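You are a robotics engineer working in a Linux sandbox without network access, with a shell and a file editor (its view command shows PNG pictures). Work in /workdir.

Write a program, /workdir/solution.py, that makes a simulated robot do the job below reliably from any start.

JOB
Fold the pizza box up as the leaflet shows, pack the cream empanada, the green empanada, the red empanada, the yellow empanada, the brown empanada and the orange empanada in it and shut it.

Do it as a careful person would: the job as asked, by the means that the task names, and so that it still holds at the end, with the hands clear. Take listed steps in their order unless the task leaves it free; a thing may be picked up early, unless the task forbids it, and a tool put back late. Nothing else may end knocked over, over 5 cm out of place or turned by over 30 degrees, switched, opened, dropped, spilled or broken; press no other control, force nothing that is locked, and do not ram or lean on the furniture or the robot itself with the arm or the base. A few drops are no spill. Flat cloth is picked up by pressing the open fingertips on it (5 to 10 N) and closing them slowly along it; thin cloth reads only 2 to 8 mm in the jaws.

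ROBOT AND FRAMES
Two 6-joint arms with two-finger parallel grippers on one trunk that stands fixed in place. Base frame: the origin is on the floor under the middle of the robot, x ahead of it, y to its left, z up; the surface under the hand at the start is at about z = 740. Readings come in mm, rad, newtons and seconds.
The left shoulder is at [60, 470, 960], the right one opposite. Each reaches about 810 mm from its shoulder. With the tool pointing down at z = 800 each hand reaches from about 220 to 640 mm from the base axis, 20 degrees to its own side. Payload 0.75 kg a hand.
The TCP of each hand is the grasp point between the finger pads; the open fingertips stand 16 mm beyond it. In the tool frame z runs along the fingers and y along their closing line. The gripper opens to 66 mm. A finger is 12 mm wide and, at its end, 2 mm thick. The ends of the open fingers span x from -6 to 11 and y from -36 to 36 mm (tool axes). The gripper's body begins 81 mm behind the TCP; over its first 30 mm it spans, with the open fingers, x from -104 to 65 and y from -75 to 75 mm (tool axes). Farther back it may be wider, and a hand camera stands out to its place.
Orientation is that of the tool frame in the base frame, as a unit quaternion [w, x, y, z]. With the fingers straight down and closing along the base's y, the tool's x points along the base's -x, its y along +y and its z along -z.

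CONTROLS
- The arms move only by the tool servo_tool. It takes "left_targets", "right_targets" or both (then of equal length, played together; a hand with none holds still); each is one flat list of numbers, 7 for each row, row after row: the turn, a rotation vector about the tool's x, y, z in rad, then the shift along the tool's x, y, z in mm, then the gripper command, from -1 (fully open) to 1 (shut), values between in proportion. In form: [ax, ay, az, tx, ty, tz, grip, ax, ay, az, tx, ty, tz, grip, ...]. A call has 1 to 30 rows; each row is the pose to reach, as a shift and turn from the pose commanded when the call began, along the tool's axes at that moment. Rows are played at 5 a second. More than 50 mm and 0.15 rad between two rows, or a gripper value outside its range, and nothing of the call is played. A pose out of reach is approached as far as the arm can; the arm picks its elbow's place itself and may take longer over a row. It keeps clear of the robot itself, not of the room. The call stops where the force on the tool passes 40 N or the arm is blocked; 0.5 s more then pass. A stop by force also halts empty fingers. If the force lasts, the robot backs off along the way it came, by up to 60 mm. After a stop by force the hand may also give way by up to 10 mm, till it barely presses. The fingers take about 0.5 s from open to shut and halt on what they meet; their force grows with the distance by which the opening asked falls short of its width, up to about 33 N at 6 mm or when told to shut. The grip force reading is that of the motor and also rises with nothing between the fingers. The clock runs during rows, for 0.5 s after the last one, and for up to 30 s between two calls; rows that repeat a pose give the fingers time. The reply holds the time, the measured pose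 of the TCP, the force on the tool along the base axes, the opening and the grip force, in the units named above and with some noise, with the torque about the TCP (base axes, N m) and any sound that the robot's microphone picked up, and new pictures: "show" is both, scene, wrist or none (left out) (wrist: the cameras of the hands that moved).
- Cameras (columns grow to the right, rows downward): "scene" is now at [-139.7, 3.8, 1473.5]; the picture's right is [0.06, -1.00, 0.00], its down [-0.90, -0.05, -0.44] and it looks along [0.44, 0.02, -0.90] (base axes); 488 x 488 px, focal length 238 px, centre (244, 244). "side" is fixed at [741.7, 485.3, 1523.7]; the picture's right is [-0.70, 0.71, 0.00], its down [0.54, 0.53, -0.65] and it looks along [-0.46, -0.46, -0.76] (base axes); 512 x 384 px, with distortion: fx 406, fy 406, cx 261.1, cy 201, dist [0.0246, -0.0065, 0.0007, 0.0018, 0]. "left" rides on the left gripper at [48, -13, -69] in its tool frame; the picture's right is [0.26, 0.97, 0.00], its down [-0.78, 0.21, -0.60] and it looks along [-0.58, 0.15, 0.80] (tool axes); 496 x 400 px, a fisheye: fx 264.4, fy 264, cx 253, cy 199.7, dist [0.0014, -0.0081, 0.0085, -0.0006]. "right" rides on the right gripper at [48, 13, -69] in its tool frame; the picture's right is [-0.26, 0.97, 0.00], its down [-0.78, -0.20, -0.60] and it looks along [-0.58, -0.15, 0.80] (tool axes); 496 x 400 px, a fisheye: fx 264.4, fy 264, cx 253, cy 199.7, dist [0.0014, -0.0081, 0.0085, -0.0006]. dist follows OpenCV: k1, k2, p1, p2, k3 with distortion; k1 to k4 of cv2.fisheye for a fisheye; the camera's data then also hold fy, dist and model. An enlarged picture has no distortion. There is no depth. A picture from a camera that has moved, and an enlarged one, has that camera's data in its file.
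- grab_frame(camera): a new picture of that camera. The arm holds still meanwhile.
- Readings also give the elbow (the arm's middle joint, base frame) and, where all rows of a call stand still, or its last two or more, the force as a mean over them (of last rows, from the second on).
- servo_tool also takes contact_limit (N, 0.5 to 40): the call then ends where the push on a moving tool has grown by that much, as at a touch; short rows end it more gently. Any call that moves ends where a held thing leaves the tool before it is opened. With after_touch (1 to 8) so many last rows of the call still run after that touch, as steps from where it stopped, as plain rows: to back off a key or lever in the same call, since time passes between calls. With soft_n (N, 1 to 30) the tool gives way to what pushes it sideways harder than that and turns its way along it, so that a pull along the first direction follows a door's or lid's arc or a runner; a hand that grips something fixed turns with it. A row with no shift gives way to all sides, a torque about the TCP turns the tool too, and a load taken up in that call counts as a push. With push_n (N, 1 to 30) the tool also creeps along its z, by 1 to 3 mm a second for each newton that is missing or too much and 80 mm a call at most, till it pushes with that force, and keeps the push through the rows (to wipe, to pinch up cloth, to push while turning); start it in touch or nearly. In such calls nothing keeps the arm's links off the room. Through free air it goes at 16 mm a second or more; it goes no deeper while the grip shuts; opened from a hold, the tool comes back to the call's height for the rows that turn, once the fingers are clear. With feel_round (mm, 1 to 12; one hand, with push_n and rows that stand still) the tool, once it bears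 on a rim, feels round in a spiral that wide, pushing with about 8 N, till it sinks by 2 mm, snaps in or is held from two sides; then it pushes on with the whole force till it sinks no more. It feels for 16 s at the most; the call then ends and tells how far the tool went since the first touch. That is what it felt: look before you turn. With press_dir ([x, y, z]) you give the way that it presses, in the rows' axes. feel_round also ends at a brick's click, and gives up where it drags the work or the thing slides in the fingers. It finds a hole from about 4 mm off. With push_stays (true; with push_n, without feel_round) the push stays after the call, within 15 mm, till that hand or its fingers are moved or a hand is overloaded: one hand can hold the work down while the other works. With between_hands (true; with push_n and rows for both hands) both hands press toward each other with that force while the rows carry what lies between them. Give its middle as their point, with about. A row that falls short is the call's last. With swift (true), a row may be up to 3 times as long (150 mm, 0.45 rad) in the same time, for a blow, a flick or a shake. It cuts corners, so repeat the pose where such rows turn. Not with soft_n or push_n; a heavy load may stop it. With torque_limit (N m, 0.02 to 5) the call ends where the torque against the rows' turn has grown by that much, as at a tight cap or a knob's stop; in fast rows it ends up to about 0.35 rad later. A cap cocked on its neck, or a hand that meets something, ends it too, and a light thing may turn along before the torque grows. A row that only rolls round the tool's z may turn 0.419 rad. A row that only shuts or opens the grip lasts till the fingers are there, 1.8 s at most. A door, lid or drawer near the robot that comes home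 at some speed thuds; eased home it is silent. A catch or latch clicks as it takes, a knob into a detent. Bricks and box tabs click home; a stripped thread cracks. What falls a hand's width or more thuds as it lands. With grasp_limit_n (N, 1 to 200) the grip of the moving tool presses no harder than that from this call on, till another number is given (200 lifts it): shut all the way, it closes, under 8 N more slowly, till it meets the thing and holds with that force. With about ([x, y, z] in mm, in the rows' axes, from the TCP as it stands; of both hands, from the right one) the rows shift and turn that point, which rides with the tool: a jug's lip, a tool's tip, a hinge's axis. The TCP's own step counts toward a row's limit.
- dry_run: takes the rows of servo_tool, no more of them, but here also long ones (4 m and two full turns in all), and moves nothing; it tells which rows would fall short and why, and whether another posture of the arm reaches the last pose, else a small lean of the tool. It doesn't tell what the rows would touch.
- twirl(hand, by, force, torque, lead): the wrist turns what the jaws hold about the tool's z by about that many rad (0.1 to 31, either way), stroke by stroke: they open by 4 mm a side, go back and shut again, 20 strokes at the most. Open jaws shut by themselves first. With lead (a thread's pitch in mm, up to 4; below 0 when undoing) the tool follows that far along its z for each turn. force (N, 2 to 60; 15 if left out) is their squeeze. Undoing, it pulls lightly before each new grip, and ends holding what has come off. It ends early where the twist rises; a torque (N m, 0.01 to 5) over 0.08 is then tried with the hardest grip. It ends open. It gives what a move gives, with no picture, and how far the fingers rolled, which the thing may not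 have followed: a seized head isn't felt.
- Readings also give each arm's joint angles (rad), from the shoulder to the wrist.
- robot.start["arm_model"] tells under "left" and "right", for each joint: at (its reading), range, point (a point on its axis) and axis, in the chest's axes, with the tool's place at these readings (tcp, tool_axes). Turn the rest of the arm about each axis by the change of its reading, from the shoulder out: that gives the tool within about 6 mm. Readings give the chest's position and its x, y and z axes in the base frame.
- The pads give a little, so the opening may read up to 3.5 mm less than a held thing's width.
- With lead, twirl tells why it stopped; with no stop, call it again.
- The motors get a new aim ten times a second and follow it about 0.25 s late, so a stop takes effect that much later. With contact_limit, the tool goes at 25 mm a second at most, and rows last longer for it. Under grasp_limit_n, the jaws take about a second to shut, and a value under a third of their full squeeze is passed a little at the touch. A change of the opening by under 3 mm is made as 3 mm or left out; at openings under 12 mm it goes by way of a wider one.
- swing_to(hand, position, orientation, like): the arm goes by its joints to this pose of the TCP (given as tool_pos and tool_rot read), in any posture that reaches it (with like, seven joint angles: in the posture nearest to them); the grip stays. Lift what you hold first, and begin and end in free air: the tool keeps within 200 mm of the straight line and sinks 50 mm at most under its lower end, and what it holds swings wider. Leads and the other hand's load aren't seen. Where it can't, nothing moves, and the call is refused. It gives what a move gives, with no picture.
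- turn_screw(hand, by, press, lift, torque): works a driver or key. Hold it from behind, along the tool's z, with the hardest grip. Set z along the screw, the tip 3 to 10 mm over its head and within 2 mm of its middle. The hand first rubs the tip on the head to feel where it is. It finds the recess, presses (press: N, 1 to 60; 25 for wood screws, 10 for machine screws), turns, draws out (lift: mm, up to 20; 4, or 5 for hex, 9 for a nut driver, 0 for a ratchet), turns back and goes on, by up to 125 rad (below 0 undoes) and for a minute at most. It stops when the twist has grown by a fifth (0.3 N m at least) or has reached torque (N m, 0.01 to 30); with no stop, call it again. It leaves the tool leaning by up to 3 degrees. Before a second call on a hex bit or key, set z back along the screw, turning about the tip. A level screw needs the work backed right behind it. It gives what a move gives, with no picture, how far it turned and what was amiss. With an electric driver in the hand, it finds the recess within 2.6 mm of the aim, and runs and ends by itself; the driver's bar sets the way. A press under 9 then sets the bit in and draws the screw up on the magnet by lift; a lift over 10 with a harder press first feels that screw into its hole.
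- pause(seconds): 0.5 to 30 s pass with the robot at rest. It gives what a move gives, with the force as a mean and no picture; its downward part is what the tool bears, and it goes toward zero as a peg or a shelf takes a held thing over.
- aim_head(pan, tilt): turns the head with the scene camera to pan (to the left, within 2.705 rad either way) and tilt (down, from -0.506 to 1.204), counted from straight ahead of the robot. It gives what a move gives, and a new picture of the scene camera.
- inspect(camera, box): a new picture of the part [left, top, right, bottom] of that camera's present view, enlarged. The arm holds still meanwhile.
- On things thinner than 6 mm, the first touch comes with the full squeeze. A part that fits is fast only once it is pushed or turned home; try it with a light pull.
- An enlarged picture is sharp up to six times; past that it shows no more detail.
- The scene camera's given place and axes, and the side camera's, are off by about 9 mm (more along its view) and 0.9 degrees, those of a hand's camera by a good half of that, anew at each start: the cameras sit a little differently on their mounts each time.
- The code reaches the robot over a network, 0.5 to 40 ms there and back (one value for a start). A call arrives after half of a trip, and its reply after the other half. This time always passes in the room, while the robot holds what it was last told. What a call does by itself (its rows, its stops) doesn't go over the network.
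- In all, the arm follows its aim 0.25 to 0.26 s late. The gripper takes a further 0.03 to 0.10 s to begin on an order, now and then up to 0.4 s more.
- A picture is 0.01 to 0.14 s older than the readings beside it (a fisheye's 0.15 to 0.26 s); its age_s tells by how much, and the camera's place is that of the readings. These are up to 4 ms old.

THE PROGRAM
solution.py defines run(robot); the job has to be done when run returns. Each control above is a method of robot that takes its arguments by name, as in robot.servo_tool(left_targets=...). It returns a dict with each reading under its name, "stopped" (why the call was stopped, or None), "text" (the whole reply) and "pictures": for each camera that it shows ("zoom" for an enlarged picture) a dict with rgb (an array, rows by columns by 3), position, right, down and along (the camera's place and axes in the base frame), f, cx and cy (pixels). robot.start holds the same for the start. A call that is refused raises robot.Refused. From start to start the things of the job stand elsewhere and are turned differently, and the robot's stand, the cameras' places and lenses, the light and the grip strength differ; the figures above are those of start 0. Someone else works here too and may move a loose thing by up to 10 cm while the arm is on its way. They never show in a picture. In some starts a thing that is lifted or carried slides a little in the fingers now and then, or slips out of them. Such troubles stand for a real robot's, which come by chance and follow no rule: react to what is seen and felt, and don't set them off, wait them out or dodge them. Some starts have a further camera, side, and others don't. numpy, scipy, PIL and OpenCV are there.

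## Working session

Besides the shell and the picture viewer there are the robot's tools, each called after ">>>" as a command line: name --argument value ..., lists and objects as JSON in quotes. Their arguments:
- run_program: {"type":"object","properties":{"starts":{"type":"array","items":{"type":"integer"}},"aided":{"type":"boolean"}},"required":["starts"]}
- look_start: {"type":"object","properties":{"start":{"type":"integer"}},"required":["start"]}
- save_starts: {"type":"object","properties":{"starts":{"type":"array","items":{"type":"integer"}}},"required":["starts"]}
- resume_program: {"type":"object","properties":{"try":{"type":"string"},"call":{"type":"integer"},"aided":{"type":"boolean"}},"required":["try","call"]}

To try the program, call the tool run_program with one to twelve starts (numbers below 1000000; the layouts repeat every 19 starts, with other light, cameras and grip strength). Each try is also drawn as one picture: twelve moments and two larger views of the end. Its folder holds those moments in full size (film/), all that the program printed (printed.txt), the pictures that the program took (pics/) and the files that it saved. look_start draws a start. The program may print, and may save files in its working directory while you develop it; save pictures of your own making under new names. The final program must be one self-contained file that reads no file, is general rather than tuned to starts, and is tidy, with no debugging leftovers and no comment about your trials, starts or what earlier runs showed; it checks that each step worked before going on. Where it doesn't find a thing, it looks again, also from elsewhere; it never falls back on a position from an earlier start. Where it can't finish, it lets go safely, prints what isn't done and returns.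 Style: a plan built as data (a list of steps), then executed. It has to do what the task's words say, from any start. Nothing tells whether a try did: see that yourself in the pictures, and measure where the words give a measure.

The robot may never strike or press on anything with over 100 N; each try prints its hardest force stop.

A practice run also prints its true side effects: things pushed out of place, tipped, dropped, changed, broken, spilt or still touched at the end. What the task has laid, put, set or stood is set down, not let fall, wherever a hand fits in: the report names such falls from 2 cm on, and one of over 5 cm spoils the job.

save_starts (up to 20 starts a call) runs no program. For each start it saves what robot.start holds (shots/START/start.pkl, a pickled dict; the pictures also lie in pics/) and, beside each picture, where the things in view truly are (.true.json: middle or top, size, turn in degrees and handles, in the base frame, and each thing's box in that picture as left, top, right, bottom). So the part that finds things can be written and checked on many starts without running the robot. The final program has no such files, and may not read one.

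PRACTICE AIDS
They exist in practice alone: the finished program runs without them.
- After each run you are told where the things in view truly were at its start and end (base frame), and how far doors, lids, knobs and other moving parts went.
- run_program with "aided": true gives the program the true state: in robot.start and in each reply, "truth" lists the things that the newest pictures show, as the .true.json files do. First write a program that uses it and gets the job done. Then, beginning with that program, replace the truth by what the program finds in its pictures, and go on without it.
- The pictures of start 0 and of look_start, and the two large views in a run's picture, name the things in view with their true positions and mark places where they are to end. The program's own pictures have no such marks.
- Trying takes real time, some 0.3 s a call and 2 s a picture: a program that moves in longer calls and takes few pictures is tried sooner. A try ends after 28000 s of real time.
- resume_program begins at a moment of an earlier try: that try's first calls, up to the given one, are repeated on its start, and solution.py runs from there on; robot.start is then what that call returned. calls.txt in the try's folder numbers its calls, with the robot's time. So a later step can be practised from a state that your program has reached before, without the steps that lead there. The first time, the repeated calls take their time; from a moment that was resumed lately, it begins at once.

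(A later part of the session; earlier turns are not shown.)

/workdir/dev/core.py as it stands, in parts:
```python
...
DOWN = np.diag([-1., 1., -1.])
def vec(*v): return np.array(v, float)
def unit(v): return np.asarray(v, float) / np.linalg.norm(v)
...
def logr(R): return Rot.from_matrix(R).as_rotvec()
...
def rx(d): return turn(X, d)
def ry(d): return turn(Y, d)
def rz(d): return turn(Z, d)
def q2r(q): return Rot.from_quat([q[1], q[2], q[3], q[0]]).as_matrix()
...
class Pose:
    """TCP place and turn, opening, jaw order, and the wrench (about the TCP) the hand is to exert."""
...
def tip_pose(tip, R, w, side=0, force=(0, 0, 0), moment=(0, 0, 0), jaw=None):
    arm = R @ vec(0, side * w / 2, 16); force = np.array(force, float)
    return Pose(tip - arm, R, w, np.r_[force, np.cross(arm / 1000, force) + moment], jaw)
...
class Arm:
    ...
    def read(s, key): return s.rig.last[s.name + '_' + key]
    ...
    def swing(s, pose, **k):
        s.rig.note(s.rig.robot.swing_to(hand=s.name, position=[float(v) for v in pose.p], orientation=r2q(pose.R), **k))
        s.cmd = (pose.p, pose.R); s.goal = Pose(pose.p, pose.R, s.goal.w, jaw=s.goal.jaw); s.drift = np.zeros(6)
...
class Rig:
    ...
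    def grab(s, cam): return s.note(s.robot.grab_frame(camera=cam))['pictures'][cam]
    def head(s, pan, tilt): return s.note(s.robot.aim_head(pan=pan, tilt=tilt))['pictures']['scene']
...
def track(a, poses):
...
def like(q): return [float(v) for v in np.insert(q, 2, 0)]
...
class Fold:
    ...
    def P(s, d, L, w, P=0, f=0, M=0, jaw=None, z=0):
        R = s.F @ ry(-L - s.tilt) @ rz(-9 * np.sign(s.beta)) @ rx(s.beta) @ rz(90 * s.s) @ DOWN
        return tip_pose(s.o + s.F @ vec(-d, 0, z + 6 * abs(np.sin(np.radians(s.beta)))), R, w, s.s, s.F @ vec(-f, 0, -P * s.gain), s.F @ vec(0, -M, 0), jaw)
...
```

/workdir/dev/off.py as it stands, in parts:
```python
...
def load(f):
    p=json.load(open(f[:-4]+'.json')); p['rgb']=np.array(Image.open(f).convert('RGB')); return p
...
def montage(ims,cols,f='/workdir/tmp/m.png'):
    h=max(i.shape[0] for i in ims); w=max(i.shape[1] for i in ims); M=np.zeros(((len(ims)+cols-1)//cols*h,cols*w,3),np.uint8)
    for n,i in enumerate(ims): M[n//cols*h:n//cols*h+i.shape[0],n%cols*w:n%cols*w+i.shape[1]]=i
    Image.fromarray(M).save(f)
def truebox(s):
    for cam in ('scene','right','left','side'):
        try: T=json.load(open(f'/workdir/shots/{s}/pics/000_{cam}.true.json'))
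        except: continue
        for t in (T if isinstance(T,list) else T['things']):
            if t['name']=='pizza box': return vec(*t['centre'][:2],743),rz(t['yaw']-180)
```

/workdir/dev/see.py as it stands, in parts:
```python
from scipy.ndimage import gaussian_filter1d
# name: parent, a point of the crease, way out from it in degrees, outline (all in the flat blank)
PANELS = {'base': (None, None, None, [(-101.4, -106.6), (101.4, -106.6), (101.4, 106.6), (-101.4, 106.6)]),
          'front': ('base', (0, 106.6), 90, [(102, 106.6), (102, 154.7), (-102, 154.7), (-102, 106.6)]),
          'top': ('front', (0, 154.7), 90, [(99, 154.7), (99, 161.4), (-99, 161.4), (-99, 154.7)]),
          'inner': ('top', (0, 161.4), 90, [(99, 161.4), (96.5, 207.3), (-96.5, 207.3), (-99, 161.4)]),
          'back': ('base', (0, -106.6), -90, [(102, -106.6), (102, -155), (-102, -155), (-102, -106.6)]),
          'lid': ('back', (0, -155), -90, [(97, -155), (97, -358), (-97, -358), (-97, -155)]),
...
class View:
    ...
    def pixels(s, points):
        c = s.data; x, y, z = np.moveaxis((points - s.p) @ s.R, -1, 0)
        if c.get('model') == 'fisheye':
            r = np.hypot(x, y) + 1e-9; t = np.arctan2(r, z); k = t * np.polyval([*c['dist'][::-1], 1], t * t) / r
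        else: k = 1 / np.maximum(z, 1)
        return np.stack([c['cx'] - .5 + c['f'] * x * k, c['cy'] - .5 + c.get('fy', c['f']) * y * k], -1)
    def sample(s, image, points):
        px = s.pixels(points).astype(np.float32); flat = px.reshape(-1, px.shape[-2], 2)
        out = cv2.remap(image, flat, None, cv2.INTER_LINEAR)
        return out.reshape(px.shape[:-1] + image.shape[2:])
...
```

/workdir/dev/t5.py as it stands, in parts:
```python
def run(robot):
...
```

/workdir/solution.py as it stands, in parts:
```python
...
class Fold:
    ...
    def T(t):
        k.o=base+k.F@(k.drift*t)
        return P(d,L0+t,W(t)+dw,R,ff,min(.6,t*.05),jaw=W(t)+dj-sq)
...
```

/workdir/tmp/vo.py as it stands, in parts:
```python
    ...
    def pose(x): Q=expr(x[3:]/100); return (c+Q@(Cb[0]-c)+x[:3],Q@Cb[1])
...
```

View /workdir/tmp/m.png

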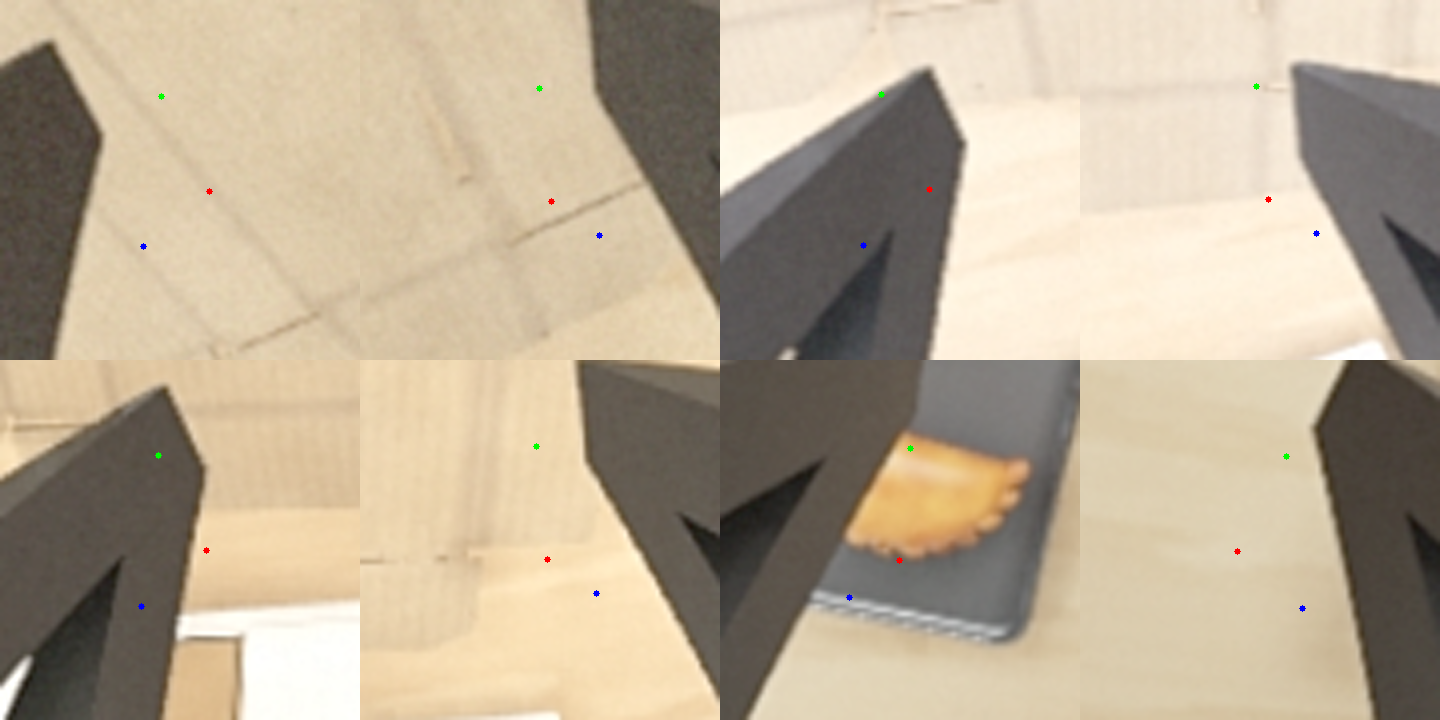

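```bash
cd /workdir && cat > tmp/e4.py <<'E'
exec(open('/workdir/dev/off.py').read())
from scipy.optimize import least_squares
def corners(v,p,R,w,e):
    q=v.pixels(p+np.array([[6,w/2*e,16],[7,w/2*e,16],[6,(w/2-1)*e,16],[0,w/2*e,-15]])@R.T); ux=unit(q[1]-q[0]); uy=unit(q[2]-q[0])
    grey=cv2.resize(cv2.GaussianBlur(v.rgb.max(2),(0,0),.7),None,fx=4,fy=4,interpolation=cv2.INTER_CUBIC).astype(float)
    yy,xx=np.mgrid[:grey.shape[0],:grey.shape[1]]; P=np.stack([xx,yy],-1)/4-.375; near=np.linalg.norm(P-q[0],axis=-1)<60
    lo,hi=np.percentile(grey[near],[8,70]); n,lab=cv2.connectedComponents(((grey<(lo+hi)/2)&near).astype(np.uint8))
    k=np.bincount(lab[lab>0]).argmax(); pts=P[lab==k]
    return [pts[(pts@d).argmax()] for d in (ux+.55*uy,-.22*ux+uy)],np.percentile(grey[near&(lab!=k)],15)/hi
for h in ('right','left'):
    out=[]
    for s in range(19):
        st=pickle.load(open(f'/workdir/shots/{s}/start.pkl','rb')); v=View(st['pictures'][h]); p=np.array(st[h+'_tool_pos']); R=q2r(st[h+'_tool_rot'])
        C,q=zip(*[corners(v,p,R,66,e) for e in (-1,1)]); C=np.array(C); row=[]
        for k in (0,1):
            f=lambda x:(v.pixels(p+(x+np.array([[0,-33,0],[0,33,0]]))@R.T)-C[:,k]).ravel(); r=least_squares(f,vec(5,0,16)); row+=[*r.x,np.abs(r.fun).max()]
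        if min(q)>.7: out.append(row); print(h,s,np.array(row),np.array(row[:3])-row[4:7])
    print('mean',np.mean(out,0),'sd',np.std(out,0))
E
python3 tmp/e4.py
```

```text
right 0 [ 14.9   6.2  14.3  30.5 -11.6   1.   21.1   0.2] [26.5  5.3 -6.8]
right 1 [ 8.8 -1.   8.2  0.4 -1.5 -1.2  8.8  2. ] [10.3  0.2 -0.6]
right 2 [11.9  2.9  5.9  0.5  1.7  2.7  6.8  0.3] [10.2  0.2 -0.9]
right 3 [21.2  1.   1.1  1.5 11.4  1.   1.7  1. ] [ 9.8  0.1 -0.5]
right 4 [ 9.3 -3.6 13.5  0.2 -0.8 -3.8 14.5  0.3] [10.   0.2 -0.9]
right 5 [ 8.  -2.  24.   0.3 -2.3 -2.6 25.4  1. ] [10.3  0.6 -1.4]
right 6 [13.4  0.8  5.6  0.   3.4  0.8  6.1  0.6] [10.   0.1 -0.5]
right 7 [ 5.3  4.9 13.   0.8 -4.8  4.7 13.5  0.4] [10.1  0.2 -0.5]
right 8 [ 6.   4.4 18.9  0.2 -4.   4.5 19.   1.4] [10.  -0.1 -0.1]
right 9 [  0.   -3.1  17.6   0.3 -10.3  -3.5  18.4   0.3] [10.4  0.4 -0.8]
right 10 [19.7  7.7  1.7 17.  -1.6  0.8 12.6  0.4] [ 21.3   6.9 -10.8]
right 11 [13.2  1.8 13.1  1.1 -1.1  1.4 12.2 10.5] [14.3  0.4  0.9]
right 12 [15.9  8.6  3.9  8.2 -8.7  2.1 11.2 19.5] [24.6  6.6 -7.3]
right 13 [22.2  8.4  3.5 16.2 -5.4  2.1  9.  23.6] [27.5  6.3 -5.5]
right 14 [ 7.1  0.9 13.3  0.5 -3.2  0.7 13.8  0.9] [10.3  0.2 -0.5]
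right 15 [ 17.6  10.9  -4.1  21.6 -10.4  -1.   14.4   0.4] [ 28.   11.9 -18.5]
right 16 [ 5.9 -5.9 23.   0.1 -4.6 -5.9 22.8  1.8] [10.5 -0.   0.2]
right 17 [ 8.8 -2.  15.   0.9 -1.6 -2.3 15.7  0.8] [10.4  0.3 -0.7]
right 18 [13.7  4.6 14.8  0.9  3.8  4.4 15.4  0.1] [ 9.9  0.1 -0.6]
mean [11.7  2.4 10.9  5.3 -2.7  0.3 13.8  3.4] sd [5.8 4.6 7.5 8.8 5.4 2.9 5.8 6.6]
left 3 [ -0.4  15.6  57.   11.5 -28.   21.4  66.8   0.3] [27.7 -5.8 -9.8]
left 4 [26.6 11.  12.   0.3 -9.3 12.4 31.2 22.4] [ 35.9  -1.4 -19.2]
left 7 [ 12.3   6.3  36.5  20.7 -26.2  21.6  65.2   0.1] [ 38.6 -15.3 -28.7]
left 9 [ 27.2  11.    4.9   6.8 -18.7  22.1  51.5  14. ] [ 45.9 -11.1 -46.6]
left 11 [ 12.8   6.9  33.4  21.8 -22.   22.   62.2   5.6] [ 34.8 -15.1 -28.8]
left 12 [ -0.2  20.6  39.1   6.9 -12.   21.9  43.1  12.1] [11.8 -1.3 -4. ]
left 13 [ -9.7  21.3  56.2   3.9 -22.1  22.1  58.9   8.4] [12.4 -0.8 -2.8]
left 15 [ 14.8  11.1  22.9  22.6 -14.4  21.3  38.4   4.4] [ 29.2 -10.3 -15.5]
left 17 [-89.   21.5 205.1   5.  -93.6  16.5 176.8   9. ] [ 4.5  5.  28.3]
left 18 [ 11.5  12.4  24.4  27.3 -15.9  21.4  37.6   9.3] [ 27.4  -9.  -13.3]
mean [  0.6  13.8  49.1  12.7 -26.2  20.3  63.2   8.6] sd [31.8  5.4 54.4  9.  23.2  3.1 39.7  6.3]
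```

```bash
cd /workdir && cat >> dev/see.py <<'E'
def mount_error(view, pose):
    """where the hand camera truly sits on the gripper, from the outline of the fingertips in its picture"""
    corners = np.array([(19.5, 8.3, -4), (10.5, .3, 15.6), (.3, 0, 16), (-5.6, 0, -4)]); k = np.linspace(.15, .85, 6)[:, None]
    edges = np.array([a + (b - a) * k for a, b in zip(corners, corners[1:])]) + Y * pose.w / 2
    edges = pose.p + np.concatenate([edges, edges * (1, -1, 1)]) @ pose.R.T
    px = view.pixels(edges); run = px[:, -1] - px[:, 0]; out = run[:, ::-1] * (1, -1) / np.linalg.norm(run, axis=1)[:, None]
    body = np.repeat(view.pixels(pose.p + np.array([(6, e * (pose.w / 2 + 1), 6) for e in (1, -1)]) @ pose.R.T), 3, 0)
    out *= np.sign(((px.mean(1) - body) * out).sum(1))[:, None]; best = np.zeros(3)
    for span, count, blur in ((20, 33, 2), (2.5, 21, .8)):
        grey = cv2.GaussianBlur(view.rgb.mean(2).astype(np.float32), (0, 0), blur)
        shifts = best + np.stack(np.meshgrid(*[np.linspace(-span, span, count)] * 3), -1).reshape(-1, 3)
        px = view.pixels(edges - (shifts @ pose.R.T)[:, None, None])
        inside, outside = (map_coordinates(grey, np.moveaxis((px + e * blur * out[:, None])[..., ::-1], -1, 0), order=1) for e in (-1, 1))
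        score = np.sqrt(np.maximum(outside - inside, 0) / np.percentile(grey, 65)).mean(2); i = score.mean(1).argmax(); best = shifts[i]
    return best, score[i]
E
sed -i 's/from scipy.ndimage import gaussian_filter1d/from scipy.ndimage import gaussian_filter1d, map_coordinates/' dev/see.py
cat > tmp/e5.py <<'E'
exec(open('/workdir/dev/off.py').read())
from scipy.optimize import least_squares
# edge directions from good pictures
known={18:(13.7,4.6,14.8),4:(9.3,-3.6,13.5),6:(13.4,.8,5.6),8:(6,4.4,18.9),17:(8.8,-2,15)}
for s,a in known.items():
    st=pickle.load(open(f'/workdir/shots/{s}/start.pkl','rb')); h='right'; p=np.array(st[h+'_tool_pos']); R=q2r(st[h+'_tool_rot']); v=View(st['pictures'][h],R@(vec(10.5,.3*0,15.6)-a))
    g=cv2.GaussianBlur(v.rgb.mean(2).astype(np.float32),(0,0),.7); k=np.linspace(.3,1,15)[:,None]
    def sc(A,E,ax):
        P=A+(E-A)*k; P=np.stack([P+Y*33,(P+Y*33)*(1,-1,1)]); d=np.stack([ax,ax*(1,-1,1)])[:,None]*.4
        return (v.sample(g,p+(P+d)@R.T)-v.sample(g,p+(P-d)@R.T)).mean()
    b=max((sc(vec(.3,0,16),vec(x,0,-4),-X),x) for x in np.arange(-15,3,.1))
    c=max((sc(vec(10.5,.3,15.6),vec(x,y,-4),X+Y),x,y) for x in np.arange(5,28,.25) for y in np.arange(0,20,.25))
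    print(s,np.array(b),np.array(c))
E
python3 tmp/e5.py
```

```text
18 [60.  -3.4] [96.2 14.5 10.8]
4 [39.2 -4.3] [105.3  14.2  10.8]
6 [43.9 -3.9] [93.  15.2  7.5]
8 [58.  -2.6] [120.4  15.2   9. ]
17 [43.  -3.3] [93.7 16.5  4. ]
```

```bash
cd /workdir && sed -i 's/(19.5, 8.3, -4), (10.5, .3, 15.6), (.3, 0, 16), (-5.6, 0, -4)/(14.8, 9.5, -4), (10.5, .3, 15.6), (.3, 0, 16), (-3.5, 0, -4)/' dev/see.py && cat > tmp/e6.py <<'E'
exec(open('/workdir/dev/off.py').read())
out=[];ims=[]
for h in ('right','left'):
    for s in range(19):
        st=pickle.load(open(f'/workdir/shots/{s}/start.pkl','rb')); p=np.array(st[h+'_tool_pos']); R=q2r(st[h+'_tool_rot']); t=time.time()
        d,q=mount_error(View(st['pictures'][h]),Pose(p,R,st[h+'_width'])); out.append(d); print(h[0],s,d,np.round(q*10).astype(int),end=' | ' if s%2==0 else '\n')
        v=View(st['pictures'][h],R@d)
        if s in (0,3,10,13,15):
          for e in (-1,1):
            q=v.pixels(p+np.array([[x,(33+y)*e,z] for x,y,z in ((14.8, 9.5, -4), (10.5, .3, 15.6), (.3, 0, 16), (-3.5, 0, -4))])@R.T); x0,y0=(q[1:3].mean(0)-[40,25]).astype(int)
            im=cv2.resize((255*(v.rgb[y0:y0+80,x0:x0+80]/255)**.6).astype(np.uint8),None,fx=2,fy=2,interpolation=cv2.INTER_CUBIC)
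            cv2.polylines(im,[((q-[x0,y0]+.5)*2*16-8).astype(np.int32)],False,(255,0,0),1,cv2.LINE_AA,4); ims.append(im)
print('\n',np.mean(out,0),np.std(out,0),time.time()-t); montage(ims,10)
E
python3 tmp/e6.py
```

```text
r 0 [12.  -1.  -5.8] [4 6 6 6 7 7] | r 1 [2.  1.  6.5] [6 6 6 6 6 6]
r 2 [-1.2 -2.8  8.8] [6 7 6 5 6 6] | r 3 [-10.5  -1.2  13.8] [4 5 5 4 5 6]
r 4 [1.2 3.5 1.5] [6 5 5 5 6 6] | r 5 [ 3.   2.5 -9.8] [7 7 6 6 7 7]
r 6 [-2.8 -0.8  9.2] [6 6 5 5 6 6] | r 7 [ 5.2 -5.   1.8] [3 5 5 5 6 6]
r 8 [ 4.2 -4.5 -3.8] [6 5 6 6 6 6] | r 9 [10.5  3.2 -2.8] [7 6 6 6 7 7]
r 10 [ 2.  -1.   2.8] [5 5 5 7 7 7] | r 11 [-2.5 -1.8  1.5] [5 6 4 5 6 6]
r 12 [ 3.8 -1.2 -1.5] [3 6 6 6 6 6] | r 13 [-0.8 -1.2 -0.5] [4 5 6 5 6 7]
r 14 [ 3.5 -0.8  1.5] [6 6 5 7 7 7] | r 15 [10.8  0.8  1.2] [5 6 4 6 7 6]
r 16 [ 4.8  6.  -8.2] [6 5 5 6 6 6] | r 17 [ 2.   2.2 -0.5] [6 6 6 6 6 6]
r 18 [-3.2 -4.5  0.2] [6 6 6 4 6 6] | l 0 [ 7.2 -4.5 -6.8] [5 6 6 5 6 5] | l 1 [2.5 5.2 0.8] [6 7 7 6 2 6]
l 2 [-6.2 -0.8 10. ] [5 7 6 4 2 5] | l 3 [-1.8  5.   2.5] [6 6 6 5 3 4]
l 4 [-9.8 -0.2  1. ] [4 7 6 2 2 5] | l 5 [ 1.  -2.   5.5] [6 7 6 6 3 3]
l 6 [-2.8  0.5 13.5] [5 6 6 4 4 5] | l 7 [-0.2  2.5 -0.8] [6 6 6 2 2 4]
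l 8 [ 10.  -13.2 -12.5] [6 5 5 0 3 1] | l 9 [ 3.  -1.   4.5] [4 6 6 4 5 6]
l 10 [-5.8  0.8 10. ] [6 6 6 6 5 6] | l 11 [ 1.   0.5 -1.2] [5 7 7 2 3 4]
l 12 [-0.5 -2.5  7. ] [6 7 7 3 2 4] | l 13 [ 3.2 -0.5 -0.8] [7 7 7 3 5 3]
l 14 [ 1.8 -1.5  1.8] [6 6 7 1 6 5] | l 15 [-0.5 -3.5  7. ] [6 7 7 6 6 2]
l 16 [ 0.2  1.8 -6. ] [5 6 6 6 6 5] | l 17 [ 5.   6.2 -3.2] [5 5 5 5 5 5]
l 18 [ 6.5 -7.5  2.5] [6 6 6 3 6 3] | 
 [ 1.5 -0.6  1.3] [5.  3.7 6. ] 0.19278430938720703
```

View /workdir/tmp/m.png

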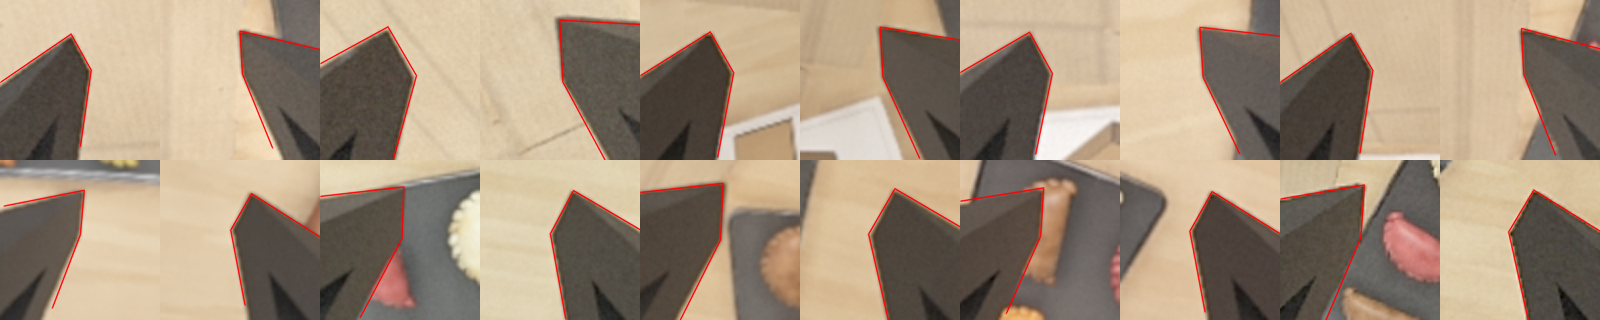

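```bash
cd /workdir && cat > tmp/e7.py <<'E'
exec(open('/workdir/dev/off.py').read())
xs=np.arange(900,80,-4.); ys=np.arange(500,-900,-4.); G=np.stack([*np.meshgrid(xs,ys,indexing='ij'),np.full((len(xs),len(ys)),741.)],-1); ims=[]
for s in range(19):
    st=pickle.load(open(f'/workdir/shots/{s}/start.pkl','rb')); v=View(st['pictures']['scene']); im=v.sample(v.rgb,G).copy(); c,B=truebox(s)
    to=lambda p:(int((500-p[1])/4),int((900-p[0])/4))
    for x in (200,400,600): cv2.line(im,to((x,500)),to((x,-900)),(0,0,255),1)
    for y in (0,-300,-600): cv2.line(im,to((80,y)),to((900,y)),(0,0,255),1)
    for n in ('base','lid','inner','flap','far','near'): cv2.polylines(im,[np.array([to(c+B@vec(*q,0)) for q in PANELS[n][3]])],True,(255,0,0),1)
    cv2.putText(im,str(s),(3,14),0,.5,(255,0,255),2); ims.append(im)
montage(ims,4)
E
python3 tmp/e7.py
```

```text
(no output)
```

View /workdir/tmp/m.png

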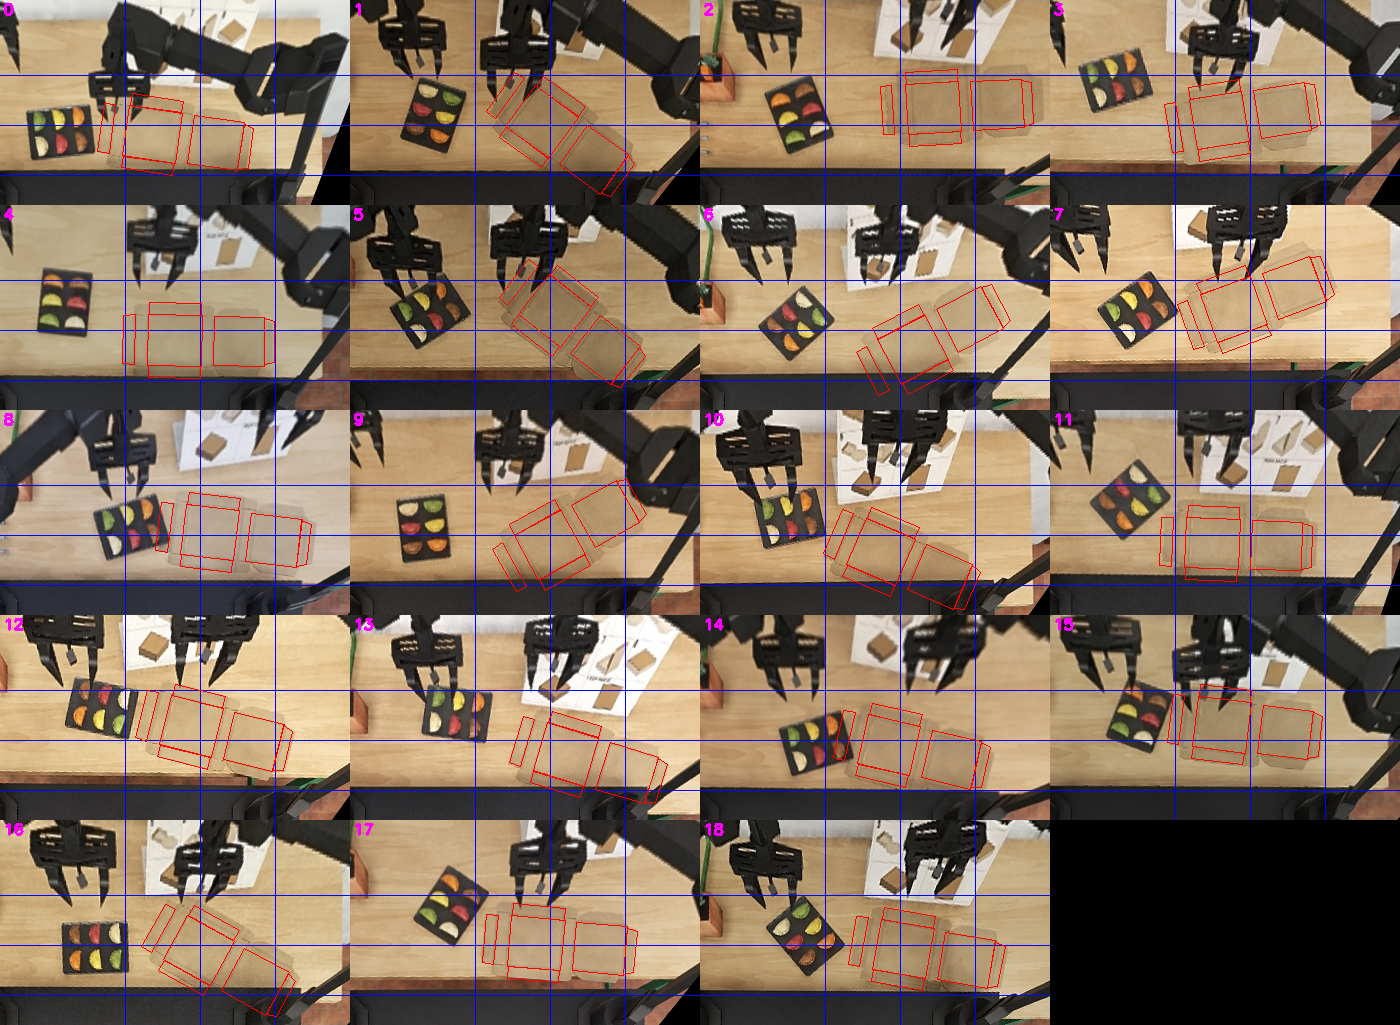

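```bash
cd /workdir && python3 - <<'E'
import json
for s in range(19):
    seen={}
    for cam in ('scene','right','left','side'):
        try: T=json.load(open(f'shots/{s}/pics/000_{cam}.true.json'))
        except: continue
        for t in (T if isinstance(T,list) else T['things']): seen[t['name']]=t
    o=[ (k,v.get('centre'),v.get('size'),v.get('yaw')) for k,v in seen.items() if not k.startswith(('pizza','emp','baking'))]
    print(s,o[:2] if s else o)
E
grep -n "dry_run" -r runs/0[0-3]*/solution.py | head -3; grep -h -i "itself\|own body\|short" runs/0*/printed.txt | sed 's/[0-9.]\+/N/g' | sort | uniq -c | sort -rn | head -8 | cut -c1-260
```

```text
0 []
1 []
2 [('right succulent trough', [535.0, 485.0, 798.0], [230.0, 110.0, 116.0], -90.0)]
3 []
4 []
5 []
6 []
7 []
8 []
9 [('right succulent trough', [535.0, 635.0, 798.0], [230.0, 110.0, 116.0], -90.0)]
10 []
11 []
12 []
13 []
14 []
15 []
16 []
17 []
18 []
     19   [N] right hand out of reach, approached as far as the arm can: row N (row N: joint N at its end (N is at the shoulder); short by N mm and N rad)
      2   [N] right hand out of reach, approached as far as the arm can: row N (row N: the arm would meet the robot's body; short by N mm and N rad)
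      2   [N] left hand out of reach, approached as far as the arm can: row N (row N: the arm would meet the robot's body; short by N mm and N rad)
      1   [N] right hand out of reach, approached as far as the arm can: row N (row N: the arm can't take that pose from this posture; short by N mm and N rad)
```

```bash
cd /workdir && cat > dev/t6.py <<'E'
import re
def run(robot):
    g=Rig(robot); a=g.right; first=True
    def ok(pose):
        nonlocal first
        p0,R0=a.cmd; rows=[]
        for q in (Pose(pose.p+vec(60,0,100),pose.R,pose.w),pose): rows+=[*logr(R0.T@q.R),*(R0.T@(q.p-p0)),1-pose.w/33]
        t=robot.dry_run(right_targets=[float(v) for v in rows])['text']
        if first or 'body' in t and not hasattr(ok,'b'): print(t[:400]); ok.b=1 if 'body' in t else None; first=False
        return t
    for s in (1,-1):
        R=rz(180)@rz(90*s)@DOWN; pose=Pose((380,-300,900),R,66); a.swing(pose,like=like(track(a,[pose])[0]))
        for y,L,beta,w in ((-300,0,0,66),(-300,0,0,40),(-300,20,0,66),(-300,-15,0,66),(-150,0,0,66),(-550,0,0,66)):
            R=rz(180)@ry(-L)@rx(beta)@rz(90*s)@DOWN; lo,hi=130,330
            while hi-lo>4:
                x=(lo+hi)/2; t=ok(tip_pose(vec(x,y,741),R,w))
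                if 'short' in t: lo=x; why=re.findall(r'row \d+: ([^;]*)',t)
                else: hi=x
            print(s,y,L,beta,w,'min tip-centre x',hi,why[-1:])
    R=rz(180)@rz(-90)@DOWN
    for z in (770,800,830,870):
        lo,hi=100,330
        while hi-lo>4:
            x=(lo+hi)/2; t=ok(tip_pose(vec(x,-300,z),R,66))
            if 'short' in t: lo=x; why=re.findall(r'row \d+: ([^;]*)',t)
            else: hi=x
        print('z',z,hi,why[-1:])
    a.swing(Pose((330,-330,900),rz(-20)@DOWN,66)); g.head(-.6,1.2); g.grab('right')
E
cat dev/core.py dev/t6.py > solution.py
```

```text
(no output)
```

>>> run_program --starts '[13]' --aided true

```text
start 13: the program ran to its end; ended at 8 s after 101 calls; force stops 0; side effects: none; picture: runs/067_start13/film.png
truly, at the start (base frame, mm): pizza box middle [342.0, -364.0, 741.0], turned 163.0 degrees; empanada middle [469.0, 148.0, 754.0], turned 176.0 degrees; pizza box inside top [342.0, -365.0, 743.0], turned 163.0 degrees; empanada middle [566.0, 135.0, 754.0], turned 166.0 degrees; empanada middle [458.0, 71.0, 754.0], turned 169.0 degrees; empanada middle [556.0, 57.0, 754.0], turned 179.0 degrees; empanada middle [447.0, -6.0, 754.0], turned 177.0 degrees; empanada middle [545.0, -20.0, 754.0], turned 168.0 degrees; pizza box wall top middle [388.0, -212.0, 741.0], turned to 0.0 degrees (shut 90.0, open 0.0); pizza box inner wall middle [395.0, -186.0, 741.0], turned to 0.0 degrees (shut 90.0, open 0.0); pizza box front wall middle [380.0, -238.0, 741.0], turned to -0.0 degrees (shut 90.0, open 0.0); pizza box right front ear middle [260.0, -201.0, 741.0], turned to -0.0 degrees (shut 90.0, open 0.0); baking sheet middle [507.0, 66.0, 744.0], turned 172.0 degrees; pizza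 box left front ear middle [500.0, -273.0, 741.0], turned to -0.0 degrees (shut 90.0, open 0.0); pizza box right side middle [222.0, -327.0, 741.0], turned to 0.0 degrees (shut 90.0, open 0.0); pizza box left side middle [462.0, -400.0, 741.0], turned to 0.0 degrees (shut 90.0, open 0.0)
truly, at the end (base frame, mm): pizza box middle [342.0, -364.0, 741.0], turned 163.0 degrees; empanada middle [469.0, 148.0, 754.0], turned 176.0 degrees; pizza box inside top [342.0, -365.0, 743.0], turned 163.0 degrees; empanada middle [566.0, 135.0, 754.0], turned 166.0 degrees; empanada middle [458.0, 71.0, 754.0], turned 169.0 degrees; empanada middle [556.0, 57.0, 754.0], turned 179.0 degrees; empanada middle [447.0, -6.0, 754.0], turned 177.0 degrees; empanada middle [545.0, -20.0, 754.0], turned 168.0 degrees; pizza box front wall middle [380.0, -238.0, 741.0], turned to -0.0 degrees (shut 90.0, open 0.0); pizza box right side middle [222.0, -327.0, 741.0], turned to 0.0 degrees (shut 90.0, open 0.0); pizza box wall top middle [388.0, -212.0, 741.0], turned to 0.0 degrees (shut 90.0, open 0.0); pizza box right front ear middle [260.0, -201.0, 741.0], turned to -0.0 degrees (shut 90.0, open 0.0); pizza box left side middle [462.0, -400.0, 741.0], turned to 0.0 degrees (shut 90.0, open 0.0); pizza box inner wall middle [395.0, -186.0, 741.0], turned to 0.0 degrees (shut 90.0, open 0.0); pizza box back wall middle [304.0, -489.0, 741.0], turned to -0.0 degrees (shut 90.0, open 0.0); pizza box left front ear middle [500.0, -273.0, 741.0], turned to -0.0 degrees (shut 90.0, open 0.0)
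truly, parts that move: pizza box wall top turns from 90 (shut) to 0 (open) degrees: 0 at the start, 0 to 0 on the way, 0 at the end; pizza box inner wall turns from 90 (shut) to 0 (open) degrees: 0 at the start, 0 to 0 on the way, 0 at the end; pizza box front wall turns from 90 (shut) to 0 (open) degrees: -0 at the start, -0 to -0 on the way, -0 at the end; pizza box right front ear turns from 90 (shut) to 0 (open) degrees: -0 at the start, -0 to -0 on the way, -0 at the end; pizza box left front ear turns from 90 (shut) to 0 (open) degrees: -0 at the start, -0 to -0 on the way, -0 at the end; pizza box right side turns from 90 (shut) to 0 (open) degrees: 0 at the start, 0 to 0 on the way, 0 at the end; pizza box left side turns from 90 (shut) to 0 (open) degrees: 0 at the start, 0 to 0 on the way, 0 at the end; pizza box back wall turns from 90 (shut) to 0 (open) degrees: -0 at the start, -0 to -0 on the way, -0 at the end
right hand would fall short: row 2 (row 2: the arm would meet the robot's body; short by 17.0 mm and 0.0 rad; no clear posture reaches the last pose from here; it does with the tool turned by [0.0, 0.262, 0.0] rad about the base axes)
1 -300 0 0 66 min tip-centre x 255.0 ["the arm would meet the robot's body"]
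1 -300 0 0 40 min tip-centre x 255.0 ["the arm would meet the robot's body"]
1 -300 20 0 66 min tip-centre x 214.375 ["the arm would meet the robot's body"]
1 -300 -15 0 66 min tip-centre x 292.5 ['joint 6 at its end (1 is at the shoulder)']
1 -150 0 0 66 min tip-centre x 251.875 ["the arm would meet the robot's body"]
1 -550 0 0 66 min tip-centre x 255.0 ["the arm would meet the robot's body"]
-1 -300 0 0 66 min tip-centre x 255.0 ["the arm would meet the robot's body"]
-1 -300 0 0 40 min tip-centre x 255.0 ["the arm would meet the robot's body"]
-1 -300 20 0 66 min tip-centre x 214.375 ["the arm would meet the robot's body"]
-1 -300 -15 0 66 min tip-centre x 280.0 ["the arm would meet the robot's body"]
-1 -150 0 0 66 min tip-centre x 251.875 ["the arm would meet the robot's body"]
-1 -550 0 0 66 min tip-centre x 251.875 ["the arm would meet the robot's body"]
z 770 236.5625 ["the arm would meet the robot's body"]
z 800 229.375 ["the arm would meet the robot's body"]
z 830 215.0 ["the arm would meet the robot's body"]
z 870 103.59375 ["the arm would meet the robot's body"]
```

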